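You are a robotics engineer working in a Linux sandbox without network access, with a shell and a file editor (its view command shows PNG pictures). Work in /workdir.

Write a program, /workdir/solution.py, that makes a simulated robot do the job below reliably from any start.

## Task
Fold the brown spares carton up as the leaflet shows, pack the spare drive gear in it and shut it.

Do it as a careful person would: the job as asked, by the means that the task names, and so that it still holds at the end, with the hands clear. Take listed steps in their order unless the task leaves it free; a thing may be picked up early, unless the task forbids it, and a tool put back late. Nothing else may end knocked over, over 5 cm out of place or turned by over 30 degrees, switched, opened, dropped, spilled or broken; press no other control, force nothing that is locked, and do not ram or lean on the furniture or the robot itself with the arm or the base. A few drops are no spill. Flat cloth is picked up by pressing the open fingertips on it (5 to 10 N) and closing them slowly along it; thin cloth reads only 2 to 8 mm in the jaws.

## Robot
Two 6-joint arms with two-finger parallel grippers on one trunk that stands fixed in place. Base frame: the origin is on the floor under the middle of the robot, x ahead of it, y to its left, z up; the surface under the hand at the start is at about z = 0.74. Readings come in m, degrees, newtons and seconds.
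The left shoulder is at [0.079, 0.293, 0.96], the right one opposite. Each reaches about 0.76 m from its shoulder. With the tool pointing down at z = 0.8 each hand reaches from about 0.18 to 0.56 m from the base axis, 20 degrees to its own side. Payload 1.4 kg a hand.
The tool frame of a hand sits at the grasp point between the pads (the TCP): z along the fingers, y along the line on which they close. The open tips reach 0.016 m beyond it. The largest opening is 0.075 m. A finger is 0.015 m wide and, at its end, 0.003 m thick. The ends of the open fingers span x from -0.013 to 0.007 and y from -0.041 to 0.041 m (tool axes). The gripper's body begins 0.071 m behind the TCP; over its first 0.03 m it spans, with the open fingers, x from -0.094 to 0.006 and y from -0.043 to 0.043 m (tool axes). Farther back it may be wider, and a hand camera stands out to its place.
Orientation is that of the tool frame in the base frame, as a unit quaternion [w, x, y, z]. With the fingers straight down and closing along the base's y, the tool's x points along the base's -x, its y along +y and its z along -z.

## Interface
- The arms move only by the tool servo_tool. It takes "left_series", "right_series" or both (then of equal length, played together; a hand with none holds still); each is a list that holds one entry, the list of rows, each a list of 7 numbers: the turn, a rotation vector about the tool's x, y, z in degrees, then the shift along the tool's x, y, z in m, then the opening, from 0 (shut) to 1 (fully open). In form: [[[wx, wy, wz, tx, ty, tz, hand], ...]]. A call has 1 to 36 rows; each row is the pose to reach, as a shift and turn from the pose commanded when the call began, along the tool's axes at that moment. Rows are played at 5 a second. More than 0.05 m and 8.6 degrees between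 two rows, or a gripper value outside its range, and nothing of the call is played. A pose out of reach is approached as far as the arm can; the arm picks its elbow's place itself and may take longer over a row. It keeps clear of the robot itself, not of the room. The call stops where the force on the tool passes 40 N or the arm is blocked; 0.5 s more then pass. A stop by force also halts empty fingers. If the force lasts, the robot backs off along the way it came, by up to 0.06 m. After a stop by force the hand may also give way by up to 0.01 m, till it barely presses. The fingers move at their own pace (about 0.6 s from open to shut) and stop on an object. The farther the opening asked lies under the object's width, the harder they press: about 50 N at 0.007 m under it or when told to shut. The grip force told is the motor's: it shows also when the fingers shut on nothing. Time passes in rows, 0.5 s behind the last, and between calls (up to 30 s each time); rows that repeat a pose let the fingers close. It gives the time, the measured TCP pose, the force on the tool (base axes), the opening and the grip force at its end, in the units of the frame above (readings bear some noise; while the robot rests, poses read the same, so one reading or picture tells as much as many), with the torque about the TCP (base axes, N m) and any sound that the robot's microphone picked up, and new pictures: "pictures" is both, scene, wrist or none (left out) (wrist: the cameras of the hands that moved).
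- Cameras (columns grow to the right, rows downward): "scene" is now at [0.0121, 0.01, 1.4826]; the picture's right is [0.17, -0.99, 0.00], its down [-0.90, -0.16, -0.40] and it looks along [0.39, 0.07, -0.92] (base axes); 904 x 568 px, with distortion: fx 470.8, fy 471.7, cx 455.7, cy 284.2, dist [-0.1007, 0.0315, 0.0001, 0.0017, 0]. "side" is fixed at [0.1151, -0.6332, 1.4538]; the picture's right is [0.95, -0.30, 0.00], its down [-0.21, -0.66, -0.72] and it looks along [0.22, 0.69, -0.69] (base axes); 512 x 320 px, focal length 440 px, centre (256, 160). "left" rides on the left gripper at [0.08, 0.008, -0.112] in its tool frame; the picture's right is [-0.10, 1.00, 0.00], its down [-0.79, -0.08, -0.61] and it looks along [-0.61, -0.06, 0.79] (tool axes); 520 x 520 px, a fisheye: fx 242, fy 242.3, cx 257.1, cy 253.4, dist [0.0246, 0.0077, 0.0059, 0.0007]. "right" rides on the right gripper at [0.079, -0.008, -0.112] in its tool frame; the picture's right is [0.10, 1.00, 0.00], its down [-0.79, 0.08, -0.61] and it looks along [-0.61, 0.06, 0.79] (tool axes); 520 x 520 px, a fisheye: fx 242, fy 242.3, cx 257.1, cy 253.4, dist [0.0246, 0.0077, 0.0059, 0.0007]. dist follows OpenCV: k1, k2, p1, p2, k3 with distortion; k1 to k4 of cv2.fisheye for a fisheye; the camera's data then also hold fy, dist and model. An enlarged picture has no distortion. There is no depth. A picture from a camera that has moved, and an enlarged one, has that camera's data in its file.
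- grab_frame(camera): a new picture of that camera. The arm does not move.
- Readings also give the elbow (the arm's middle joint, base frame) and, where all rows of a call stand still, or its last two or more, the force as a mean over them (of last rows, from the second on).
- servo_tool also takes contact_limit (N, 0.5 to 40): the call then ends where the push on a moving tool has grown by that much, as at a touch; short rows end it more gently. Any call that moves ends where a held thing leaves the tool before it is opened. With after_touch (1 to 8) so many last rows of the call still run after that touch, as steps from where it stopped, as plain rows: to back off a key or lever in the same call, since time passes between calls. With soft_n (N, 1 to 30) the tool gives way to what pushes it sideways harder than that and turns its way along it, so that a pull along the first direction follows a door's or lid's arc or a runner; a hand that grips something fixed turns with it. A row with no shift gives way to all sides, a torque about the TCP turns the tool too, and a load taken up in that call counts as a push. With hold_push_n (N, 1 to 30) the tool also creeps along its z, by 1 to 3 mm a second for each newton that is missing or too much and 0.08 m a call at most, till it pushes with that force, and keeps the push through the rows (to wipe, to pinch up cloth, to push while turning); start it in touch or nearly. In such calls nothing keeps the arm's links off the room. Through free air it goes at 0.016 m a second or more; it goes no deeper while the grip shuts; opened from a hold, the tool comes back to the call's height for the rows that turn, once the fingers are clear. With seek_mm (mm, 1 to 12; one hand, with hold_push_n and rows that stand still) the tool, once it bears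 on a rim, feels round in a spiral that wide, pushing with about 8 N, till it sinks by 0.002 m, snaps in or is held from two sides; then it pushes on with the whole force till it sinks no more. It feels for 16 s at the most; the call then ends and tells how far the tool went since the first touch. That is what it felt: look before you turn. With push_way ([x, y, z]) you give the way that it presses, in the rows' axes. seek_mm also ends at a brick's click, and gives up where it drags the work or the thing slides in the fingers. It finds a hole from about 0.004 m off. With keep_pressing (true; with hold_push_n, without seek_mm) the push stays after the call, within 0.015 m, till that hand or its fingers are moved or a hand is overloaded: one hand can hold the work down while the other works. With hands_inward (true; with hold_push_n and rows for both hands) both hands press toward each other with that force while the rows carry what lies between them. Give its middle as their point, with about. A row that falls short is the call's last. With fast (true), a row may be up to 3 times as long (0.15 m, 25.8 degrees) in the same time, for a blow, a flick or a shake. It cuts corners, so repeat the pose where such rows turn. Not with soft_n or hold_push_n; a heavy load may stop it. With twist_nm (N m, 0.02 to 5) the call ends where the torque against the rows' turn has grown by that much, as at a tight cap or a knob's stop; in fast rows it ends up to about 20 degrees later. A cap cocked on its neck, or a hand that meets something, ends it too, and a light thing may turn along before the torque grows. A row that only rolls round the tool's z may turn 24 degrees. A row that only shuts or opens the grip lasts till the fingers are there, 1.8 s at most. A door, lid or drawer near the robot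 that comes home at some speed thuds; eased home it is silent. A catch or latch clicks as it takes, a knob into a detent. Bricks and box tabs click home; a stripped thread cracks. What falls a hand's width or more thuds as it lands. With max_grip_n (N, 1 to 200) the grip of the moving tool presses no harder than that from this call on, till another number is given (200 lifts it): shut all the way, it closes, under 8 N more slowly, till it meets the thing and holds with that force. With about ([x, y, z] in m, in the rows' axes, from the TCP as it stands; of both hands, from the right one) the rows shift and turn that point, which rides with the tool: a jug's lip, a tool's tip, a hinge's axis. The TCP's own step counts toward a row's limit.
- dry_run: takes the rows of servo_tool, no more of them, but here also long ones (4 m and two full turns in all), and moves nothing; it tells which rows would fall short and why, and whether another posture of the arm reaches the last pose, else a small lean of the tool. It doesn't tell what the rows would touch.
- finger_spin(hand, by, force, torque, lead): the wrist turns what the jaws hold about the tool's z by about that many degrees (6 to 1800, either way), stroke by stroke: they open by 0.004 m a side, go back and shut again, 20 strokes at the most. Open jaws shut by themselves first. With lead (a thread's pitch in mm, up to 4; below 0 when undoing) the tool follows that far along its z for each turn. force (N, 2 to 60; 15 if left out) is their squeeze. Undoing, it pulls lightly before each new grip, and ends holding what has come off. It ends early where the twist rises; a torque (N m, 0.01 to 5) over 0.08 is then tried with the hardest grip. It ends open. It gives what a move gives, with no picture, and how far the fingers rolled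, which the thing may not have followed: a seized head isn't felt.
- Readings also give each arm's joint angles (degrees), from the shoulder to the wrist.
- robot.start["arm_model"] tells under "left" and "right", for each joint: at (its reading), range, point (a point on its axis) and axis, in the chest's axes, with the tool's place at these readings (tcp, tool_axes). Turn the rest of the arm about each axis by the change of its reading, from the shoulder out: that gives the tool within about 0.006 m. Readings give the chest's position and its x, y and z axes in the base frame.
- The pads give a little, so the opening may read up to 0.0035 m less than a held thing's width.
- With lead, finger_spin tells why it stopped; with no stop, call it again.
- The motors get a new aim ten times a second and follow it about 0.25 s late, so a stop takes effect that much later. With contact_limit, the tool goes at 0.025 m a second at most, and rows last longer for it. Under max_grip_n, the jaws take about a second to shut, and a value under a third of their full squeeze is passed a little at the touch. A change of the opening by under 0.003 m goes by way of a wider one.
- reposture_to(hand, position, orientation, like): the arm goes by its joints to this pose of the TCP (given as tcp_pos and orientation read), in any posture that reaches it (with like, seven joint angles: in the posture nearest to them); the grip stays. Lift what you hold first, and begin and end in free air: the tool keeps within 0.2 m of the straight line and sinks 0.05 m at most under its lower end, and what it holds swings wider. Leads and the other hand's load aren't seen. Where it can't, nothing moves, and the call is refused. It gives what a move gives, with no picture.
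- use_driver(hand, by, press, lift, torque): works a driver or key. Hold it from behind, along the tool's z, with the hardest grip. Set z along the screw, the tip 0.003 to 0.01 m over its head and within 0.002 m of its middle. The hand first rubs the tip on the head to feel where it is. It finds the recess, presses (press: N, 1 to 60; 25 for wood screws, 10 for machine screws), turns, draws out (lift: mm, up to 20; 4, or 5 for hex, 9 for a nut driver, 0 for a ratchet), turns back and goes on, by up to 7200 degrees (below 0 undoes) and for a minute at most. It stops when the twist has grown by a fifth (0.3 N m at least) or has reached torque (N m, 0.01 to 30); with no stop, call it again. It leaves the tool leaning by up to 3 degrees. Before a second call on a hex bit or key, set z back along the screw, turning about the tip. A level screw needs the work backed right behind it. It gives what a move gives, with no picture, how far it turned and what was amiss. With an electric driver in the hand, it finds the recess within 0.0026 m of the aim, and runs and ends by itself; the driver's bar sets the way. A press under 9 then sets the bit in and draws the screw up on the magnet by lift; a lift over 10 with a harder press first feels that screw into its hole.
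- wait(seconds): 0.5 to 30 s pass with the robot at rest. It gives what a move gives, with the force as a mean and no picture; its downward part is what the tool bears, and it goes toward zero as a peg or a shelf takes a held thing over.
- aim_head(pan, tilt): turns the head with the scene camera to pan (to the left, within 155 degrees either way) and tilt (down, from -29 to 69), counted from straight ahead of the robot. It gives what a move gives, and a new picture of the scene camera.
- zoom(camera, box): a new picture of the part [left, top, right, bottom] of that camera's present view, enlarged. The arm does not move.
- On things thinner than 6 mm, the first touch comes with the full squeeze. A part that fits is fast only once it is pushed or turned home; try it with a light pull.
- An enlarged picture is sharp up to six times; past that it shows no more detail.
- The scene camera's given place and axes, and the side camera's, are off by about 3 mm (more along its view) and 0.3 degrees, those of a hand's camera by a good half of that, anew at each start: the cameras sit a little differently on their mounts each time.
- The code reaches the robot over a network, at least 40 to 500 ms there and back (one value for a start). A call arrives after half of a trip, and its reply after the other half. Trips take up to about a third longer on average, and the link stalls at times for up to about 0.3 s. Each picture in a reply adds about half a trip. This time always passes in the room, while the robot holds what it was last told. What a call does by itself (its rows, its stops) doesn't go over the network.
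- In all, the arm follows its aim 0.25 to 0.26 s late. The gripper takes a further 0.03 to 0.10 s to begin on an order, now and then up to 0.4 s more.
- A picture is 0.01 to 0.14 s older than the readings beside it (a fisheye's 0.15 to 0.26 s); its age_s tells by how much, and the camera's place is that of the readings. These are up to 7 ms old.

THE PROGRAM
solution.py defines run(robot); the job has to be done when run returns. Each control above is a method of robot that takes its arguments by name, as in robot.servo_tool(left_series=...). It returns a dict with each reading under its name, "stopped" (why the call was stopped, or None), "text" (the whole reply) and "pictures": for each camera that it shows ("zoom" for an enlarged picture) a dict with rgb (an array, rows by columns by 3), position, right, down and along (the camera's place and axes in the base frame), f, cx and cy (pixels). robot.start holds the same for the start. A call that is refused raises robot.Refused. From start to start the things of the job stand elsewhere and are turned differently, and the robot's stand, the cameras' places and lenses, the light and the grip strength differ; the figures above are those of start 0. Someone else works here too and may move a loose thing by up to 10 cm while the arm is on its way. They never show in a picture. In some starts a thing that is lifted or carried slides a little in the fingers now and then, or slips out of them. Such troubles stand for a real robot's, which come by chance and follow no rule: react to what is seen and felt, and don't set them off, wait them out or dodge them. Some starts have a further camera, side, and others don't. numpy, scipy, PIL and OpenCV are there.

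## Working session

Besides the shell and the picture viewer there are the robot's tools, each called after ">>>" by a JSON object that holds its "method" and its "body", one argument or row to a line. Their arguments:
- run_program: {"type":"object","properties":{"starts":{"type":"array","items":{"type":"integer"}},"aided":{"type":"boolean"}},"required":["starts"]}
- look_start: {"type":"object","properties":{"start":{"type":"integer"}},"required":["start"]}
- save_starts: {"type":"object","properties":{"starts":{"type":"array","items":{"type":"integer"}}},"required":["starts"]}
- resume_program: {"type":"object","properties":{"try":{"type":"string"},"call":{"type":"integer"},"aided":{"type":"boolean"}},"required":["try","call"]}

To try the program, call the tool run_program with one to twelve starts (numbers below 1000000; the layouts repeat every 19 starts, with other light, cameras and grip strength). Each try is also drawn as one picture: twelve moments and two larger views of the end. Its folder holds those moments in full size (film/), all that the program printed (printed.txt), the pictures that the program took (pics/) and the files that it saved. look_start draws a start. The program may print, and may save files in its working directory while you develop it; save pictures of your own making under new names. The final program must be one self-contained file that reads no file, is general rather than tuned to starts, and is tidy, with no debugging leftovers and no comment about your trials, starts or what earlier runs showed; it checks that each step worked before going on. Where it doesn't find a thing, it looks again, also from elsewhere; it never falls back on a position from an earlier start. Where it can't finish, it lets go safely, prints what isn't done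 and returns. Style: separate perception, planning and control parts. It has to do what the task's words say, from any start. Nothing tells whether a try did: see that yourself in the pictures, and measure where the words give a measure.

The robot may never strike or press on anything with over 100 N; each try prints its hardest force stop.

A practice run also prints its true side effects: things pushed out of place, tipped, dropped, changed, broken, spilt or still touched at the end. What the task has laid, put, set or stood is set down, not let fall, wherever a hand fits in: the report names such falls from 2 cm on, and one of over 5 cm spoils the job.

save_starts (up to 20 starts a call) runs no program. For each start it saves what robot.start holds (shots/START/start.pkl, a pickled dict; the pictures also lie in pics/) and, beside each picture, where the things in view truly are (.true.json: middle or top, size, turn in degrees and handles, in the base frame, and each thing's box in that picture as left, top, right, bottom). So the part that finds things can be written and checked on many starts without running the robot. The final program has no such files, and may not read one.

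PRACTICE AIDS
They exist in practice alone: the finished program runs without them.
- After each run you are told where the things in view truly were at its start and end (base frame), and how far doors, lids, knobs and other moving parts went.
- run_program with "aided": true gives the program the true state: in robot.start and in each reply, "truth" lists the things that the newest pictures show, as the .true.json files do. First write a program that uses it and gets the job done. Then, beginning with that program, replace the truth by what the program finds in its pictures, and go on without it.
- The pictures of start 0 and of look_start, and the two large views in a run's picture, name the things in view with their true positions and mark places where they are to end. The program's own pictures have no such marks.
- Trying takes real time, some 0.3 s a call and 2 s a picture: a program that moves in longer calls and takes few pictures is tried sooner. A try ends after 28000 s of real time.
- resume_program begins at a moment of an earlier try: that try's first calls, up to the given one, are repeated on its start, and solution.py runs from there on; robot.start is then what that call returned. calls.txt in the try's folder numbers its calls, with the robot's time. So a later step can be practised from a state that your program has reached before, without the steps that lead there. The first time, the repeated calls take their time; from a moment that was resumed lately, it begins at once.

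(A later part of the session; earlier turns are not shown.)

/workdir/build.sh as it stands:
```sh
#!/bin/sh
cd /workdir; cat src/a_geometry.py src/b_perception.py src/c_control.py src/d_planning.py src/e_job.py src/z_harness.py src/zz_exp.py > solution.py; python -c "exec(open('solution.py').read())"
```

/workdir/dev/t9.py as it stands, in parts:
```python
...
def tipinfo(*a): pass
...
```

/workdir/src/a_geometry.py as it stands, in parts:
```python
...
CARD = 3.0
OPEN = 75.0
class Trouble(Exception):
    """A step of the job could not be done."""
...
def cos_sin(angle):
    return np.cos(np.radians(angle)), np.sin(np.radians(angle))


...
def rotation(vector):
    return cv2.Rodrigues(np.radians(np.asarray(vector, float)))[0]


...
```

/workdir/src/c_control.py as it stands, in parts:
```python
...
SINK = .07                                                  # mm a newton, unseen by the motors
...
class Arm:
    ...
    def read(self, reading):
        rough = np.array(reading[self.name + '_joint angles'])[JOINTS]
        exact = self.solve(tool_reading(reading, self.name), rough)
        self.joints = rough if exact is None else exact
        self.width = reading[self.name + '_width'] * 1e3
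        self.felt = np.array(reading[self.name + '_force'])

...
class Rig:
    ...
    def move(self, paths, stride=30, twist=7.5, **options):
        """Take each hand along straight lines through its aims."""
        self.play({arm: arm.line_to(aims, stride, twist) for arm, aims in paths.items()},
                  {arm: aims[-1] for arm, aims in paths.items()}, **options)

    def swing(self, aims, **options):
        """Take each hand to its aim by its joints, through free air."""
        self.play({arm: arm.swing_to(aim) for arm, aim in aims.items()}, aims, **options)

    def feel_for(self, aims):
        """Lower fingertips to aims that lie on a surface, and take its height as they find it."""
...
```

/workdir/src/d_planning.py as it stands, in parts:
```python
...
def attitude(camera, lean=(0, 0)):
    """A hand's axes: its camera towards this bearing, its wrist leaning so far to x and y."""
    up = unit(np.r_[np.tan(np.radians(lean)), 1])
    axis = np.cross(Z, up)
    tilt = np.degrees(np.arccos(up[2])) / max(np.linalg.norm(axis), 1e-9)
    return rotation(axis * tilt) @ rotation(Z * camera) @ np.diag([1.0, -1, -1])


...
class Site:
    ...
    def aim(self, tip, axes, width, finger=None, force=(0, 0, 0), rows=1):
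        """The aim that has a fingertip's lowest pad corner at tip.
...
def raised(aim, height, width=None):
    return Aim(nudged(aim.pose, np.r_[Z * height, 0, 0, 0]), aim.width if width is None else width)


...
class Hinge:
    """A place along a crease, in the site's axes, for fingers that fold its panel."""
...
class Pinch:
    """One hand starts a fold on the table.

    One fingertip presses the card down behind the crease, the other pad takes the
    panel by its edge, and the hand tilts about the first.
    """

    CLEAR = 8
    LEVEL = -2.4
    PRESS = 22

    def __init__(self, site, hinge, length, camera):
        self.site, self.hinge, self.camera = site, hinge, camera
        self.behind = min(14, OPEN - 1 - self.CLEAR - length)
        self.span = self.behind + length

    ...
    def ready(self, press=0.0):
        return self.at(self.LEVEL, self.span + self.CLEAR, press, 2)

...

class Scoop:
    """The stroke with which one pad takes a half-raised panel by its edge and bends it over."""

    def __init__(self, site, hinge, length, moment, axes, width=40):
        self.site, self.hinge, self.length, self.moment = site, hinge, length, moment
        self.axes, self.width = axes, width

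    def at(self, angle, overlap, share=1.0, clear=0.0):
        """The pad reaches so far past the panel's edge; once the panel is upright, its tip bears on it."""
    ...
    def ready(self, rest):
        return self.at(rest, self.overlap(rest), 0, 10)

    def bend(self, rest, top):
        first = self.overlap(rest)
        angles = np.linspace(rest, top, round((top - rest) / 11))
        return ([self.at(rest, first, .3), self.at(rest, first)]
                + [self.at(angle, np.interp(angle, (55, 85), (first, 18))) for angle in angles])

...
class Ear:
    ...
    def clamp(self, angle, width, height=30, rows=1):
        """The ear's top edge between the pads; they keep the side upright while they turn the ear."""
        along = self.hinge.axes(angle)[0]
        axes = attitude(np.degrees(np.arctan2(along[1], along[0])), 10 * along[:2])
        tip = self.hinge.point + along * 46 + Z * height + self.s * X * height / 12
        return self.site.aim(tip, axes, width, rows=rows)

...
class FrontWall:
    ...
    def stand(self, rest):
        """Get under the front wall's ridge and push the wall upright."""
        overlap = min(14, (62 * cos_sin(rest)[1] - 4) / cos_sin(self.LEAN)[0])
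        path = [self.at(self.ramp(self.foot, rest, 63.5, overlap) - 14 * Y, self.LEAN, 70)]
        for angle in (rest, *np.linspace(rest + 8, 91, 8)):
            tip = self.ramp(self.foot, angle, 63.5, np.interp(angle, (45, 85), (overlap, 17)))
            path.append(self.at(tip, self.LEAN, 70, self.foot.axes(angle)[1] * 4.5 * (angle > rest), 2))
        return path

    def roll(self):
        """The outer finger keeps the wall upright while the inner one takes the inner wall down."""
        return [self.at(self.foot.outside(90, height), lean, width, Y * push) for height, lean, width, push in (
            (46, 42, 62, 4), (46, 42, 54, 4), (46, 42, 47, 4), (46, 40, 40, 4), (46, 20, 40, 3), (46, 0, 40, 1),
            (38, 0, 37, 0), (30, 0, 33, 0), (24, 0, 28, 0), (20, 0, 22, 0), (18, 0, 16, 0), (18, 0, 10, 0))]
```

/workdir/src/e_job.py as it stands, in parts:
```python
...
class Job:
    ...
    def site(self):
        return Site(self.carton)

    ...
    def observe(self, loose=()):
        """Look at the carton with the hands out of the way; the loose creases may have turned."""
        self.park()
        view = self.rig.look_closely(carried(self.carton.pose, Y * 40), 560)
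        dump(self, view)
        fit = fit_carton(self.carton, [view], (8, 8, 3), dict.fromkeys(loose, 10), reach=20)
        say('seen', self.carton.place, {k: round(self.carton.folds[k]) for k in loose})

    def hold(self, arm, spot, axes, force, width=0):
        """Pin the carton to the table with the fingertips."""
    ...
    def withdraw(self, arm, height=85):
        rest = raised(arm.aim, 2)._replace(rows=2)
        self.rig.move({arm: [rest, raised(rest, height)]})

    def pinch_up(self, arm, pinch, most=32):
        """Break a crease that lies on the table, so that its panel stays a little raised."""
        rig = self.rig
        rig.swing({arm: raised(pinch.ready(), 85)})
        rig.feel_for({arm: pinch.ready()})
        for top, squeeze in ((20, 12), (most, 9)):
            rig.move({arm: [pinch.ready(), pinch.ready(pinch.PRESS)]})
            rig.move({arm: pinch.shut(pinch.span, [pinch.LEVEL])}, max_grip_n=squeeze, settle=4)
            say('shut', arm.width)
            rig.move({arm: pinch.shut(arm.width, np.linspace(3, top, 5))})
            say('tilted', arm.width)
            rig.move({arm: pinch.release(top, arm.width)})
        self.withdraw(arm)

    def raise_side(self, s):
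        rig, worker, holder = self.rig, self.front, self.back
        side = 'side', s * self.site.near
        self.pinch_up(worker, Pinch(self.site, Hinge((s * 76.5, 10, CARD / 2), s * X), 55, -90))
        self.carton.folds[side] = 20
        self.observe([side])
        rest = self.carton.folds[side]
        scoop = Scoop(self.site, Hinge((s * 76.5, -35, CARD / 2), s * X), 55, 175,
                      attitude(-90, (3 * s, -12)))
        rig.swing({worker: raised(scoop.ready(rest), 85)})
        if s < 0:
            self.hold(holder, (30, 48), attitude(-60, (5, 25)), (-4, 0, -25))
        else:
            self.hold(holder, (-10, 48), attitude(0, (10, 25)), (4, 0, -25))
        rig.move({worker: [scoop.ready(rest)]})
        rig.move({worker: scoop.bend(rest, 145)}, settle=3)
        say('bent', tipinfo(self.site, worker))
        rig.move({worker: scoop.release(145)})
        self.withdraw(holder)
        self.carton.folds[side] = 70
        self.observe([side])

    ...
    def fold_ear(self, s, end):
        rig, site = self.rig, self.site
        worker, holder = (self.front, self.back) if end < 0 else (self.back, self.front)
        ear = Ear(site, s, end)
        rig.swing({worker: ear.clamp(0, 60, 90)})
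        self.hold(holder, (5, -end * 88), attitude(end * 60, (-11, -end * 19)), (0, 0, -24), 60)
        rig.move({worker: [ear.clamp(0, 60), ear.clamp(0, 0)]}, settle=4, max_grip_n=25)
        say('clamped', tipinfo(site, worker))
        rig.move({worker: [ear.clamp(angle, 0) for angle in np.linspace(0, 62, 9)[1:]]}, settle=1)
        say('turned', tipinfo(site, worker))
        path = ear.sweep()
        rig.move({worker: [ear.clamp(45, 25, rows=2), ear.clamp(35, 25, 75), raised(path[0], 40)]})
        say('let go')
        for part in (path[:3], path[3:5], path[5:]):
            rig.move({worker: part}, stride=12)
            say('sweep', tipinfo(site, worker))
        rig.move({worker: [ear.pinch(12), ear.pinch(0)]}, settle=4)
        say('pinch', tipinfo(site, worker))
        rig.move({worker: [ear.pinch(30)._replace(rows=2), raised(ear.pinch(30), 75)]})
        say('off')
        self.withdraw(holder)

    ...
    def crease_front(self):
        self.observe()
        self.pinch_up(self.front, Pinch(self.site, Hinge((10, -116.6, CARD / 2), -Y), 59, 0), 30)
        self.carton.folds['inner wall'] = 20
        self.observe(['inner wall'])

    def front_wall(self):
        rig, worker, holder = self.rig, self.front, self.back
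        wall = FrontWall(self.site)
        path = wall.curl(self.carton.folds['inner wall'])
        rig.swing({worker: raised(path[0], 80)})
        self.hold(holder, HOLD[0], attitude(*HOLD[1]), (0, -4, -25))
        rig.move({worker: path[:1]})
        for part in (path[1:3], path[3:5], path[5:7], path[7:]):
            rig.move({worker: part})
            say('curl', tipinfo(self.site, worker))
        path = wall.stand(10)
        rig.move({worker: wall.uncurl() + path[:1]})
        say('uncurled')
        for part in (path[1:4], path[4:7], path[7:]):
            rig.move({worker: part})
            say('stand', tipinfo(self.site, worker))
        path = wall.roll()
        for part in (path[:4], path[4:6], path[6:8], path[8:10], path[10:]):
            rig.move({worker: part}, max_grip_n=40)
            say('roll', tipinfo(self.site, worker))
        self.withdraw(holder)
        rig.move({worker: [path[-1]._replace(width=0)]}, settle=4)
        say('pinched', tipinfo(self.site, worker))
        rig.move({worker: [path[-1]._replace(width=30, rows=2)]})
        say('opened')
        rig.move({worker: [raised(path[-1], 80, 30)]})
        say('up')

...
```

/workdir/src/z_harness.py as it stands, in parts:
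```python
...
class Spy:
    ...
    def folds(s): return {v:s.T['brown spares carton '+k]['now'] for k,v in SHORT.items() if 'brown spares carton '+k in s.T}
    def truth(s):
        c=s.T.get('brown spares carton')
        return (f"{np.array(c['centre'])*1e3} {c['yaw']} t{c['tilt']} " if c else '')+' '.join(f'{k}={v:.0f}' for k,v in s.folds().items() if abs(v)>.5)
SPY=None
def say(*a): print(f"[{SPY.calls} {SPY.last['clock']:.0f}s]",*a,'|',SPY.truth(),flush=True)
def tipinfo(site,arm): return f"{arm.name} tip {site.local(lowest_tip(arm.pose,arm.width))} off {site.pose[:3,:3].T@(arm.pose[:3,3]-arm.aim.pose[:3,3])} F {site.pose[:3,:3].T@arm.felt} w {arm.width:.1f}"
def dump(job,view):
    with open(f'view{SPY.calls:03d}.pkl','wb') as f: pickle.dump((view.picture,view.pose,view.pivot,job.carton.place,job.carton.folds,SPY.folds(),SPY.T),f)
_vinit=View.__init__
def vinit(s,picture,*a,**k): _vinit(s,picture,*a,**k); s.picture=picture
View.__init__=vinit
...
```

```bash
cd /workdir && head -20 runs/033_start13/printed.txt | sed 's/LFE=94 RFE=94 LBE=94 RBE=94//' | cut -c1-200; ls runs/033_start13 runs/033_start13/pics
```

```text
resumed /workdir/state/334.7_0.361_-0.019.pkl [ 0.   0.1 -0.2 -0.2 -0.1  0.   0. ]
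[131 339s] seen [354.   -2.4 178.4] {} | [366.  -2. 742.] 178.0 t0  LS=73 RS=71 WT=1 IW=1
   touch left -2.4 6.2
[137 350s] shut 65.4 | [366.  -1. 742.] 178.0 t0  LS=73 RS=71 WT=1 IW=1
[138 352s] tilted 62.5 | [366.  -1. 742.] 178.0 t0  LS=73 RS=71 WT=14 IW=14
[141 358s] shut 65.69999999999999 | [366.  -2. 741.] 178.0 t0  LS=73 RS=71 WT=1
[142 360s] tilted 55.300000000000004 | [366.  -4. 742.] 178.0 t0 LFE=99 RFE=94 LBE=94 RBE=94 LS=72 RS=71 WT=2 IW=3
[146 367s] seen [352.7  -6.8 178.4] {'inner wall': 6} | [365.  -7. 742.] 178.0 t0  LS=72 RS=71 WT=2 IW=3
  cpu 0.4
[147 369s] CHECKPOINT after crease_front call 147 | [365.  -7. 742.] 178.0 t0  LS=72 RS=71 WT=2 IW=3
[152 381s] curl left tip [   8.  -156.4   52.2] off [2.5 3.6 7.3] F [-0.1  0.5 -2.6] w 70.7 | [365.  -7. 741.] 178.0 t0  LS=72 RS=71 WT=2 IW=3
[153 383s] curl left tip [   6.2 -107.1   96.8] off [0.9 5.3 6.9] F [-0.1 -0.4 -1.6] w 70.7 | [365.  -7. 741.] 178.0 t0  LS=72 RS=71 WT=2 IW=3
[154 385s] curl left tip [  5.8 -98.7  54.6] off [0.7 2.6 3.4] F [ 2.4 -1.   0.8] w 70.7 | [365.  -7. 741.] 178.0 t0  LS=72 RS=71 WT=2 IW=3
[155 386s] curl left tip [ 13.9 -94.2  11.9] off [-0.5 -2.2 -2.9] F [ 3.  -1.1  0.7] w 70.7 | [365.  -7. 741.] 178.0 t0  LS=72 RS=71 WT=2 IW=3
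[156 389s] uncurled | [365.  -7. 741.] 178.0 t0  LS=72 RS=71 WT=1 IW=3
[157 391s] stand left tip [   7.  -105.7   27.7] off [1.6 6.3 6.4] F [-0.2  0.4 -2. ] w 70.7 | [365.  -7. 741.] 178.0 t0  LS=72 RS=71 WT=2 IW=3
[158 393s] stand left tip [  7.7 -80.   50.3] off [2.4 8.4 7.6] F [-0.1 -0.8 -0.9] w 70.7 | [365.  -7. 741.] 178.0 t0  LS=72 RS=71 WT=2 IW=3
[159 395s] stand left tip [  7.4 -54.6  52. ] off [2.2 7.6 6.4] F [ 1.4 -0.7  1.9] w 70.7 | [365.  -7. 741.] 178.0 t0  LS=72 RS=71 WT=2 IW=3
[160 397s] roll left tip [  4.8 -54.8  51.6] off [-0.3  8.5  5.7] F [-2.5  0.3 -0.1] w 40.1 | [365.  -7. 741.] 178.0 t0  LS=72 RS=71 WT=2 IW=3
[161 399s] roll left tip [ 15.4 -61.9  47.5] off [0.4 2.9 0.4] F [ 3.2 -2.4  0.5] w 40.1 | [365.  -6. 741.] 178.0 t0  LS=72 RS=71 WT=2 IW=3
runs/033_start13:
calls.txt
film
film.png
log.pkl
pics
printed.txt
solution.py
view131.pkl
view146.pkl

runs/033_start13/pics:
168_zoom.json
168_zoom.png
185_zoom.json
185_zoom.png
```

```bash
cd /workdir && python3 - <<'E'
p='src/d_planning.py'; s=open(p).read()
a=s.index("    CLEAR = 8"); b=s.index("class Scoop")
s=s[:a]+'''    CLEAR = 9
    LEVEL = -3.8
    PRESS = 23

    def __init__(self, site, hinge, span, behind, camera):
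        self.site, self.hinge, self.span, self.behind, self.camera = site, hinge, span + behind, behind, camera

    def at(self, tilt, gap, press=0.0, rows=1):
        way = self.hinge.way
        axes = rotation(np.cross(way, Z) * tilt) @ attitude(self.camera)
        heel = self.hinge.point - way * (self.behind + 3) + Z * (CARD / 2 - SINK * press)
        return self.site.aim(heel, axes, gap + 6, -way, -Z * press, rows)._replace(width=gap)

    def touching(self):
        return self.at(-2.4, self.span + self.CLEAR)

    def pressing(self):
        return self.at(self.LEVEL, self.span + self.CLEAR, self.PRESS, 3)

    def shut(self, gap, tilts):
        return [self.at(tilt, gap, self.PRESS)._replace(width=gap - 9) for tilt in tilts]

    def release(self, tilt, gap):
        return [self.at(tilt, gap + 3, 6, 2), raised(self.at(tilt, gap + self.CLEAR), 3),
                raised(self.at(tilt / 2, OPEN), 14), raised(self.touching(), 85, OPEN)]


'''+s[b:]
open(p,'w').write(s)
p='src/e_job.py'; s=open(p).read()
a=s.index("    def pinch_up"); b=s.index("    def raise_side")
s=s[:a]+'''    def break_crease(self, name, arm, hinge, length, camera, behind=5):
        """Pinch a panel up from the table until it stays raised enough to get a finger under it."""
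        rig = self.rig
        for _ in range(6):
            rest = self.carton.folds[name]
            if rest > 15:
                return rest
            pinch = Pinch(self.site, hinge, length * cos_sin(rest)[0], behind, camera)
            rig.swing({arm: raised(pinch.touching(), 85)})
            rig.feel_for({arm: pinch.touching()})
            rig.move({arm: [pinch.pressing()]})
            rig.move({arm: pinch.shut(pinch.span, [pinch.LEVEL])}, max_grip_n=13 if rest < 5 else 10, settle=4)
            say('shut', arm.width)
            rig.move({arm: pinch.shut(arm.width, np.linspace(3, 31, 5))})
            say('tilted', arm.width)
            rig.move({arm: pinch.release(31, arm.width)})
            self.carton.folds[name] += 10
            self.observe([name])
        raise Trouble('a panel does not come up from the table')

'''+s[b:]
a=s.index("        self.pinch_up(worker, Pinch"); b=s.index("        scoop = Scoop(")
s=s[:a]+"        rest = self.break_crease(side, worker, Hinge((s * 76.5, 10, CARD / 2), s * X), 55, -90)\n"+s[b:]
a=s.index("        self.pinch_up(self.front"); b=s.index("    def front_wall")
s=s[:a]+"        self.break_crease('inner wall', self.front, Hinge((10, -123.4, CARD / 2), -Y), 52, 0, 1)\n\n"+s[b:]
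s=s.replace("np.linspace(0, 62, 9)","np.linspace(0, 58, 9)")
open(p,'w').write(s)
p='src/z_harness.py'; s=open(p).read()
s=s.replace("""def say(*a): print(f"[{SPY.calls} {SPY.last['clock']:.0f}s]",*a,'|',SPY.truth(),flush=True)""","""SAID={}
def say(*a):
    c=SPY.T.get('brown spares carton'); now={k:round(v) for k,v in SPY.folds().items()}
    if c: now['@']=tuple(int(round(v*1e3)) for v in c['centre'])+(round(c['yaw'])%360,c['tilt'])
    full=a[0].startswith(('CHECK','FAIL'))
    print(f"[{SPY.calls}]",*a,'|',*[f'{k}={v}' for k,v in now.items() if (v if full else SAID.get(k,0)!=v)],flush=True); SAID.update(now)""")
s=s.replace('''return f"{arm.name} tip {site''','''return f"tip {site''')
open(p,'w').write(s)
E
./build.sh
```

```text
(no output)
```

>>> {"method": "resume_program", "body": {
  "try": "032_start13",
  "call": 129,
  "aided": true
}}

```text
start 13: the program ran to its end; ended at 428 s after 47 calls; force stops 1, the hardest at 45 N; side effects: spares carton is still touched; spares carton inner is still touched; spares carton left back ear is still touched; picture: runs/034_start13/film.png
truly, at the start (base frame, m): brown spares carton middle [0.319, -0.048, 0.741], turned -177.0 degrees; spare drive gear middle [0.301, 0.349, 0.759], turned 88.0 degrees; brown spares carton inside top [0.319, -0.05, 0.743], turned -177.0 degrees; brown spares carton right side middle [0.215, -0.054, 0.741], turned to -0.0 degrees (shut 90.0, open 0.0); brown spares carton back wall middle [0.323, -0.137, 0.741], turned to -0.0 degrees (shut 90.0, open 0.0); brown spares carton right back ear middle [0.22, -0.141, 0.741], turned to 0.0 degrees (shut 90.0, open 0.0); brown spares carton front wall middle [0.314, 0.041, 0.741], turned to -0.0 degrees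 (shut 90.0, open 0.0); brown spares carton right front ear middle [0.211, 0.034, 0.741], turned to -0.0 degrees (shut 90.0, open 0.0); brown spares carton wall top middle [0.313, 0.072, 0.741], turned to -0.0 degrees (shut 90.0, open 0.0); brown spares carton inner wall middle [0.311, 0.102, 0.741], turned to -0.0 degrees (shut 90.0, open 0.0); brown spares carton left side middle [0.423, -0.043, 0.741], turned to -0.0 degrees (shut 90.0, open 0.0); brown spares carton lid middle [0.328, -0.221, 0.741], turned to -0.0 degrees (shut 90.0, open 0.0); brown spares carton left back ear middle [0.427, -0.13, 0.741], turned to 0.0 degrees (shut 90.0, open 0.0); brown spares carton right lid wing middle [0.236, -0.229, 0.741], turned to 0.0 degrees (shut 90.0, open 0.0); brown spares carton left front ear middle [0.418, 0.045, 0.741], turned to -0.0 degrees (shut 90.0, open 0.0); brown spares carton left lid wing middle [0.42, -0.219, 0.741], turned to 0.0 degrees (shut 90.0, open 0.0)
truly, at the end (base frame, m): brown spares carton middle [0.361, -0.002, 0.741], turned 179.0 degrees; spare drive gear middle [0.301, 0.349, 0.759], turned 88.0 degrees; brown spares carton inside top [0.361, -0.004, 0.743], turned 179.0 degrees; brown spares carton inner wall middle [0.362, 0.025, 0.806], turned to 70.9 degrees (shut 90.0, open 0.0); brown spares carton wall top middle [0.362, 0.052, 0.8], turned to 6.1 degrees (shut 90.0, open 0.0); brown spares carton front wall middle [0.362, 0.056, 0.769], turned to 96.2 degrees (shut 90.0, open 0.0); brown spares carton back wall middle [0.36, -0.092, 0.741], turned to 0.0 degrees (shut 90.0, open 0.0); brown spares carton left back ear middle [0.416, -0.058, 0.776], turned to 96.7 degrees (shut 90.0, open 0.0); brown spares carton right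 back ear middle [0.304, -0.058, 0.776], turned to 93.8 degrees (shut 90.0, open 0.0); brown spares carton right front ear middle [0.304, 0.045, 0.775], turned to 114.0 degrees (shut 90.0, open 0.0); brown spares carton left front ear middle [0.42, 0.043, 0.775], turned to 113.5 degrees (shut 90.0, open 0.0); brown spares carton left side middle [0.445, -0.004, 0.768], turned to 74.0 degrees (shut 90.0, open 0.0); brown spares carton right side middle [0.277, -0.001, 0.768], turned to 73.9 degrees (shut 90.0, open 0.0); brown spares carton lid middle [0.359, -0.176, 0.742], turned to -0.0 degrees (shut 90.0, open 0.0); brown spares carton left lid wing middle [0.451, -0.18, 0.742], turned to 0.1 degrees (shut 90.0, open 0.0); brown spares carton right lid wing middle [0.267, -0.177, 0.742], turned to 0.1 degrees (shut 90.0, open 0.0)
truly, parts that move: brown spares carton right side turns from 90 (shut) to 0 (open) degrees: -0 at the start, -0 to 73.9 on the way, 73.9 at the end; brown spares carton back wall turns from 90 (shut) to 0 (open) degrees: -0 at the start, -0.1 to 0.2 on the way, 0 at the end; brown spares carton right back ear turns from 90 (shut) to 0 (open) degrees: 0 at the start, 0 to 94.4 on the way, 93.8 at the end; brown spares carton front wall turns from 90 (shut) to 0 (open) degrees: -0 at the start, -0.2 to 96.9 on the way, 96.2 at the end; brown spares carton right front ear turns from 90 (shut) to 0 (open) degrees: -0 at the start, -0 to 114.1 on the way, 114 at the end; brown spares carton wall top turns from 90 (shut) to 0 (open) degrees: -0 at the start, -0.6 to 16.4 on the way, 6.1 at the end; brown spares carton inner wall turns from 90 (shut) to 0 (open) degrees: -0 at the start, -0 to 151.1 on the way, 70.9 at the end; brown spares carton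 left side turns from 90 (shut) to 0 (open) degrees: -0 at the start, -0 to 74 on the way, 74 at the end
resumed /workdir/state/334.7_0.361_-0.019.pkl [ 0.   0.1 -0.2 -0.2 -0.1  0.   0. ]
[131] seen [354.   -2.4 178.4] {} | LFE=94 RFE=94 LBE=94 RBE=94 LS=73 RS=71 WT=1 IW=1 @=(366, -2, 742, 178, 0)
   touch left -2.6 5.1
[137] shut 52.2 | WT=-1 @=(366, 1, 742, 178, 0)
[138] tilted 49.4 | WT=3 IW=32
[141] seen [353.2  -3.5 178.5] {'inner wall': 12} | WT=0 IW=11 @=(365, -4, 742, 178, 0)
   touch left -0.1 3.4
[146] shut 56.599999999999994 | @=(365, -1, 742, 178, 0)
[147] tilted 50.5 | WT=4 IW=36
[150] seen [351.9  -2.7 178.7] {'inner wall': 14} | WT=0 IW=14 @=(364, -3, 742, 179, 0)
   touch left -0.1 10.7
[156] shut 52.1 | @=(364, 1, 742, 178, 0)
[157] tilted 48.800000000000004 | WT=3 IW=45
[160] seen [350.1  -1.7 178.7] {'inner wall': 19} | WT=0 IW=19 @=(362, -2, 742, 179, 0)
  cpu 1.0
[161] CHECKPOINT after crease_front call 161 | LFE=94 RFE=94 LBE=94 RBE=94 LS=73 RS=71 IW=19 @=(362, -2, 742, 179, 0)
[166] curl tip [   6.1 -145.9   36.3] off [0.9 4.7 2.2] F [-2.9 -2.6 -2.9] w 70.7 | FW=12 WT=6 IW=29 @=(363, -2, 741, 179, 0)
[167] curl tip [  16.1 -109.2   77.6] off [1.2 3.5 2.3] F [-0.9 -1.3 -0.8] w 70.7 | FW=45 WT=8 IW=32
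[168] curl tip [   7.5 -101.8   53.7] off [ 2.3 -0.1  2.4] F [-4.  -5.5  2.4] w 70.7 | FW=34 WT=16 IW=72
[169] curl tip [  7.5 -99.1  11.2] off [ 2.5 -6.3 -4.1] F [ 2.3 -4.4  4. ] w 70.7 | FW=0 WT=12 IW=151
[170] uncurled | FW=14 WT=4 IW=78
[171] stand tip [   6.7 -108.4   26.2] off [1.4 4.2 4.7] F [ 0.3  0.8 -4.2] w 70.7 | FW=33
[172] stand tip [  6.4 -85.6  46.8] off [1.2 4.1 3.7] F [ 1.8 -1.6 -2.6] w 70.9 | FW=65
[173] stand tip [  7.1 -60.3  49.4] off [2.2 2.9 3.4] F [ 1.8 -4.5  0.6] w 70.9 | LFE=103 RFE=107 LS=74 FW=94 WT=3 IW=69
[174] roll tip [  7.4 -59.4  49.6] off [2.2 4.4 3.7] F [-5.2 -1.5 -1.3] w 40.1 | LFE=108 RFE=108 LS=72 RS=72 FW=95 WT=2 IW=67
[175] roll tip [  9.6 -64.5  63.2] off [ 4.2 -0.1 16.1] F [-3.2 -7.2 28. ] w 39.3 | LFE=114 RFE=114 LS=73 RS=73 FW=97 WT=10 IW=63
  NOTE 176 stopped in row 2 (left hand): the force on the tool passed its limit at 45 N (the readings are from after the stop); the commanded pose is now the measured one ['stopped in row 2 (left hand): the force on the tool passed its limit at 45 N (the readings are from after the stop); the commanded pose is now the measured one']
[176] FAILED Trouble('a move was cut short') ['run:1314', 'front_wall:1237', 'move:647', 'play:1300', 'play:639'] | LFE=113 RFE=114 LBE=98 RBE=94 LS=74 RS=74 FW=96 WT=6 IW=71 @=(361, -2, 741, 179, 0)
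```

```bash
cd /workdir && python3 - <<'E'
p='src/d_planning.py'; s=open(p).read()
s=s.replace("self.foot.axes(angle)[1] * 4.5 * (angle > rest)","self.foot.axes(angle)[1] * 3 * (angle > rest)").replace("np.linspace(rest + 8, 91, 8)","np.linspace(rest + 8, 88, 8)")
s=s.replace("(46, 42, 62, 4), (46, 42, 54, 4), (46, 42, 47, 4), (46, 40, 40, 4), (46, 20, 40, 3), (46, 0, 40, 1),","(46, 42, 62, 2), (46, 42, 54, 2), (46, 42, 47, 2), (46, 40, 40, 2), (46, 20, 40, 1), (46, 0, 40, 0),")
open(p,'w').write(s)
p='src/e_job.py'; s=open(p).read()
s=s.replace("rig.swing({worker: ear.clamp(0, 60, 90)})","rig.swing({worker: ear.clamp(-20, 70, 90)})").replace("[ear.clamp(0, 60), ear.clamp(0, 0)]","[ear.clamp(-20, 70), ear.clamp(-20, 0)]").replace("np.linspace(0, 58, 9)","np.linspace(-20, 58, 12)")
open(p,'w').write(s)
E
cat > src/zz_exp.py <<'E'
def press_sides(job):
    self=job; rig, worker, holder = self.rig, self.front, self.back
    for s,top in ((-1,160),(1,168)):
        side = 'side', s * self.site.near; rest=71
        scoop = Scoop(self.site, Hinge((s * 76.5, -30, CARD / 2), s * X), 55, 175, attitude(-90, (3 * s, -8)))
        rig.swing({worker: raised(scoop.ready(rest), 85)})
        if s < 0: self.hold(holder, (30, 48), attitude(-60, (5, 25)), (-4, 0, -25))
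        else: self.hold(holder, (-10, 48), attitude(0, (10, 25)), (4, 0, -25))
        rig.move({worker: [scoop.ready(rest)]})
        rig.move({worker: scoop.bend(rest, 145)}); say('bent', tipinfo(self.site, worker))
        for a in np.linspace(145,top,4)[1:]:
            rig.move({worker: [scoop.at(a,18)]}); say('bent', a, tipinfo(self.site, worker))
        rig.move({worker: scoop.release(top)}); say('released')
        self.withdraw(holder)
        self.carton.folds[side] = 85
        self.observe([side])
STAGES=['survey','arrange','far_side','near_side','press_sides']
E
./build.sh
```

```text
(no output)
```

>>> {"method": "resume_program", "body": {
  "try": "031_start13",
  "call": 79,
  "aided": true
}}

```text
start 13: the program ran to its end; ended at 255 s after 25 calls; force stops 0; side effects: none; picture: runs/035_start13/film.png
truly, at the start (base frame, m): brown spares carton middle [0.319, -0.048, 0.741], turned -177.0 degrees; spare drive gear middle [0.301, 0.349, 0.759], turned 88.0 degrees; brown spares carton inside top [0.319, -0.05, 0.743], turned -177.0 degrees; brown spares carton right side middle [0.215, -0.054, 0.741], turned to -0.0 degrees (shut 90.0, open 0.0); brown spares carton back wall middle [0.323, -0.137, 0.741], turned to -0.0 degrees (shut 90.0, open 0.0); brown spares carton right back ear middle [0.22, -0.141, 0.741], turned to 0.0 degrees (shut 90.0, open 0.0); brown spares carton front wall middle [0.314, 0.041, 0.741], turned to -0.0 degrees (shut 90.0, open 0.0); brown spares carton right front ear middle [0.211, 0.034, 0.741], turned to -0.0 degrees (shut 90.0, open 0.0); brown spares carton wall top middle [0.313, 0.072, 0.741], turned to -0.0 degrees (shut 90.0, open 0.0); brown spares carton inner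 wall middle [0.311, 0.102, 0.741], turned to -0.0 degrees (shut 90.0, open 0.0); brown spares carton left side middle [0.423, -0.043, 0.741], turned to -0.0 degrees (shut 90.0, open 0.0); brown spares carton lid middle [0.328, -0.221, 0.741], turned to -0.0 degrees (shut 90.0, open 0.0); brown spares carton left back ear middle [0.427, -0.13, 0.741], turned to 0.0 degrees (shut 90.0, open 0.0); brown spares carton right lid wing middle [0.236, -0.229, 0.741], turned to 0.0 degrees (shut 90.0, open 0.0); brown spares carton left front ear middle [0.418, 0.045, 0.741], turned to -0.0 degrees (shut 90.0, open 0.0); brown spares carton left lid wing middle [0.42, -0.219, 0.741], turned to 0.0 degrees (shut 90.0, open 0.0)
truly, at the end (base frame, m): brown spares carton middle [0.367, 0.001, 0.741], turned 179.0 degrees; spare drive gear middle [0.301, 0.349, 0.759], turned 88.0 degrees; brown spares carton inside top [0.367, 0.0, 0.743], turned 179.0 degrees; brown spares carton lid flap middle [0.363, -0.251, 0.742], turned to -0.0 degrees (shut 90.0, open 0.0); brown spares carton right lid wing middle [0.272, -0.173, 0.742], turned to 0.1 degrees (shut 90.0, open 0.0); brown spares carton lid middle [0.364, -0.172, 0.742], turned to 0.0 degrees (shut 90.0, open 0.0); brown spares carton inner wall middle [0.369, 0.152, 0.742], turned to 0.5 degrees (shut 90.0, open 0.0); brown spares carton left lid wing middle [0.456, -0.176, 0.742], turned to 0.1 degrees (shut 90.0, open 0.0); brown spares carton wall top middle [0.369, 0.121, 0.742], turned to 0.5 degrees (shut 90.0, open 0.0); brown spares carton right front ear middle [0.284, 0.09, 0.768], turned to -8.2 degrees (shut 90.0, open 0.0); brown spares carton right back ear middle [0.281, -0.085, 0.768], turned to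 -8.2 degrees (shut 90.0, open 0.0); brown spares carton front wall middle [0.368, 0.091, 0.742], turned to 0.0 degrees (shut 90.0, open 0.0); brown spares carton back wall middle [0.365, -0.088, 0.741], turned to 0.0 degrees (shut 90.0, open 0.0); notepad middle [0.635, -0.52, 0.744], turned -86.0 degrees; brown spares carton left front ear middle [0.451, 0.087, 0.768], turned to -5.4 degrees (shut 90.0, open 0.0); brown spares carton left back ear middle [0.448, -0.088, 0.768], turned to -5.4 degrees (shut 90.0, open 0.0)
truly, parts that move: brown spares carton right side turns from 90 (shut) to 0 (open) degrees: -0 at the start, -0 to 145.1 on the way, 82.6 at the end; brown spares carton back wall turns from 90 (shut) to 0 (open) degrees: -0 at the start, -0 to 0.3 on the way, 0 at the end; brown spares carton right back ear turns from 90 (shut) to 0 (open) degrees: 0 at the start, -22.8 to 0 on the way, -8.2 at the end; brown spares carton front wall turns from 90 (shut) to 0 (open) degrees: -0 at the start, -0 to -0 on the way, 0 at the end; brown spares carton right front ear turns from 90 (shut) to 0 (open) degrees: -0 at the start, -22.9 to -0 on the way, -8.2 at the end; brown spares carton wall top turns from 90 (shut) to 0 (open) degrees: -0 at the start, -0 to 0.5 on the way, 0.5 at the end; brown spares carton inner wall turns from 90 (shut) to 0 (open) degrees: -0 at the start, -0 to 0.5 on the way, 0.5 at the end; brown spares carton left side turns from 90 (shut) to 0 (open) degrees: -0 at the start, -0 to 143.5 on the way, 82.2 at the end
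resumed /workdir/state/197.4_0.279_-0.438.pkl [0.  0.  0.  0.  0.1 0.  0. ]
[84] bent tip [-49.3 -30.2  25. ] off [-0.1 -0.1  1. ] F [-4.9  2.1  8.4] w 40.1 | LFE=-6 RFE=-1 LBE=-6 RBE=-1 LS=138 RS=71 @=(367, 0, 741, 179, 0)
[85] bent 150.0 tip [-48.3 -30.5  23.2] off [-0.9 -0.3  1.8] F [-0.9 -1.5  9.2] w 40.1 | LFE=-12 LBE=-12 LS=141
[86] bent 155.0 tip [-47.8 -30.2  22. ] off [-2.  -0.1  3.3] F [-3.3  0.9 12.1] w 40.1 | LFE=-16 LBE=-16 LS=143
[87] bent 160.0 tip [-47.7 -30.4  21.1] off [-3.2 -0.2  5.3] F [ 0.  -1.2 13.7] w 40.1 | LFE=-19 LBE=-19 LS=144
[88] released | LFE=-5 LBE=-5 LS=82
[91] seen [355.2  -0.1 179.1] {('side', -1): 80} |
[96] bent tip [ 47.7 -30.5  26.9] off [-1.  -0.4  3.3] F [ 3.7 -0.4  6.6] w 39.7 | RFE=-4 RBE=-4 RS=137
[97] bent 152.66666666666666 tip [ 46.1 -30.9  24. ] off [ 0.1 -0.8  4.4] F [ 4.3 -1.8 13.8] w 39.7 | RFE=-12 RBE=-12 RS=141
[98] bent 160.33333333333334 tip [ 45.4 -31.   22.2] off [ 1.6 -0.9  7. ] F [ 2.7 -0.9 20.9] w 39.5 | RFE=-18 RBE=-18 RS=143
[99] bent 168.0 tip [ 45.4 -31.1  20.1] off [ 3.1 -1.1  9.5] F [ 6.4 -6.5 26.9] w 39.3 | RFE=-23 RBE=-23 RS=145
[100] released | RFE=-8 RBE=-8 RS=83
[103] seen [355.    1.4 179.2] {('side', 1): 82} | @=(367, 1, 741, 179, 0)
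  cpu 0.6
[104] CHECKPOINT after press_sides call 104 | LFE=-5 RFE=-8 LBE=-5 RBE=-8 LS=82 RS=83 @=(367, 1, 741, 179, 0)
```

```bash
cd /workdir; ls; wc -l src/*.py; cat build.sh; cat src/a_geometry.py
```

```text
build.sh
dev
geo.py
mont.py
ov.py
pics
prof.py
runs
shots
solution.py
src
start0
state
top.py
  172 src/a_geometry.py
  226 src/b_perception.py
  304 src/c_control.py
  291 src/d_planning.py
  254 src/e_job.py
   69 src/z_harness.py
   17 src/zz_exp.py
 1333 total
#!/bin/sh
cd /workdir; cat src/a_geometry.py src/b_perception.py src/c_control.py src/d_planning.py src/e_job.py src/z_harness.py src/zz_exp.py > solution.py; python -c "exec(open('solution.py').read())"
"""Fold a mailer carton up from its flat blank, pack a gear in it and shut it.

Lengths are in mm, angles in degrees, forces in N; poses are 4 x 4 matrices.
The carton's own axes: origin under the middle of its floor, y towards the lid,
x across, z up.  The parts: geometry, perception, control, planning, the job.
"""
from collections import namedtuple

import cv2
import numpy as np
from scipy.optimize import least_squares
from scipy.spatial.transform import Rotation

# ================================================================== geometry

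X, Y, Z = np.eye(3)
TABLE = 740.0
CARD = 3.0
OPEN = 75.0


class Trouble(Exception):
    """A step of the job could not be done."""


def unit(vector):
    return vector / np.linalg.norm(vector, axis=-1, keepdims=True)


def cos_sin(angle):
    return np.cos(np.radians(angle)), np.sin(np.radians(angle))


def wrapped(angle):
    return (angle + 180) % 360 - 180


def rotation(vector):
    return cv2.Rodrigues(np.radians(np.asarray(vector, float)))[0]


def rotation_vector(matrix):
    return Rotation.from_matrix(matrix).as_rotvec(degrees=True)


def pose_of(axes=np.eye(3), place=(0, 0, 0)):
    pose = np.eye(4)
    pose[:3, :3], pose[:3, 3] = axes, place
    return pose


def turn_about(point, vector, shift=0.0):
    axes = rotation(vector)
    return pose_of(axes, point - axes @ point + shift)


def carried(pose, points):
    return np.asarray(points, float) @ pose[:3, :3].T + pose[:3, 3]


def difference(pose, base):
    """The shift and turn, in base axes, that lead from base to pose."""
    return np.r_[pose[:3, 3] - base[:3, 3], rotation_vector(pose[:3, :3] @ base[:3, :3].T)]


def nudged(pose, step):
    return pose_of(rotation(step[3:]) @ pose[:3, :3], pose[:3, 3] + step[:3])


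Panel = namedtuple('Panel', 'parent way crease outline')


def design_panels():
    """The blank: each panel's parent, the way it extends from it, its crease and outline."""
    def both_halves(half):
        return half + [(-x, y) for x, y in reversed(half)]

    panels = {
        'floor': (None, Y, 0, both_halves([(76.5, -61.5), (76.5, 61.5)])),
        'front wall': ('floor', -Y, 61.5, both_halves([(77.5, -116.6), (77.5, -61.5)])),
        'wall top': ('front wall', -Y, 116.6, both_halves([(73.5, -123.4), (73.5, -116.6)])),
        'inner wall': ('wall top', -Y, 123.4, both_halves([(70.5, -175.5), (73.5, -123.4)])),
        'back wall': ('floor', Y, 61.5, both_halves([(76.5, 61.5), (76.5, 116.6)])),
        'lid': ('back wall', Y, 116.6, both_halves([(72.3, 116.6), (72.3, 229.6)])),
        'flap': ('lid', Y, 229.6, both_halves([(67.5, 229.6), (56.5, 275.3)])),
    }
    side = [(76.5, -58.2), (131.5, -58.2), (131.5, 58.2), (76.5, 58.2)]
    ear = [(79, 58.2), (130, 58.2), (130, 97.5), (120, 117.3), (79, 117.3)]
    wing = [(72, 122.5), (81, 124), (91, 130), (100, 140.5), (109, 154.5), (119, 173),
            (119, 203.5), (72, 222)]
    for s in (1, -1):
        panels['side', s] = ('floor', s * X, 76.5, np.multiply(side, (s, 1)))
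        panels['front ear', s] = (('side', s), -Y, 58.2, np.multiply(ear, (s, -1)))
        panels['back ear', s] = (('side', s), Y, 58.2, np.multiply(ear, (s, 1)))
        panels['wing', s] = ('lid', s * X, 72.0, np.multiply(wing, (s, 1)))
    for name, (parent, way, crease, outline) in panels.items():
        outline = np.array(outline, float)
        if cv2.contourArea(outline.astype('f'), oriented=True) < 0:
            outline = outline[::-1]
        panels[name] = Panel(parent, way, crease, outline)
    return panels


PANELS = design_panels()


def lineage(name):
    return [] if name == 'floor' else lineage(PANELS[name].parent) + [name]


def sides_of(outline):
    """Start, direction, length and outward normal of each side of an outline."""
    run = np.roll(outline, -1, 0) - outline
    way = unit(run)
    return outline, way, np.linalg.norm(run, axis=1), way[:, ::-1] * (1, -1)


def within(outline, points, margin=0.0):
    start, _, _, normal = sides_of(outline)
    return (points[..., :2] @ normal.T - (start * normal).sum(1)).max(-1) < margin


def cut_edge(name, spacing=4.0):
    """Points along the cut edges of a panel, with their outward normals."""
    points, normals = [], []
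    for start, way, length, normal in zip(*sides_of(PANELS[name].outline)):
        count = max(1, round((length - 2) / spacing))
        points += [start + way * (1 + (length - 2) * (i + .5) / count) for i in range(count)]
        normals += [normal] * count
    points, normals = np.array(points), np.array(normals)
    keep = np.ones(len(points), bool)
    for other, panel in PANELS.items():
        if panel.parent == name or other == PANELS[name].parent:
            keep &= ~within(panel.outline, points, 1.5)
    if name == 'inner wall':
        tab = (normals[:, 1] < -.9) & (np.abs(np.abs(points[:, 0]) - 41.5) < 16.5)
        points[tab, 1] -= 2.8
    return np.c_[points, 0 * keep][keep], np.c_[normals, 0 * keep][keep]


CUT_EDGES = {name: cut_edge(name) for name in PANELS}


class Carton:
    """Where the carton lies (x, y, yaw) and how far each crease is folded."""

    def __init__(self, place, folds=None):
        self.place = np.array(place, float)
        self.folds = dict(folds or dict.fromkeys(PANELS, 0.0))

    def copy(self):
        return Carton(self.place, self.folds)

    @property
    def pose(self):
        return pose_of(rotation(Z * self.place[2]), (*self.place[:2], TABLE))

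    def panel_poses(self, base=None):
        """For each panel, the pose that takes its points from the flat blank to where they are."""
        poses = {None: self.pose if base is None else base}
        for name, panel in PANELS.items():
            point, axis = self.crease(name)
            poses[name] = poses[panel.parent] @ turn_about(point, axis * self.folds[name])
        del poses[None]
        return poses

    @staticmethod
    def crease(name):
        panel = PANELS[name]
        return panel.way * panel.crease + Z * CARD / 2, np.cross(panel.way, Z)
```

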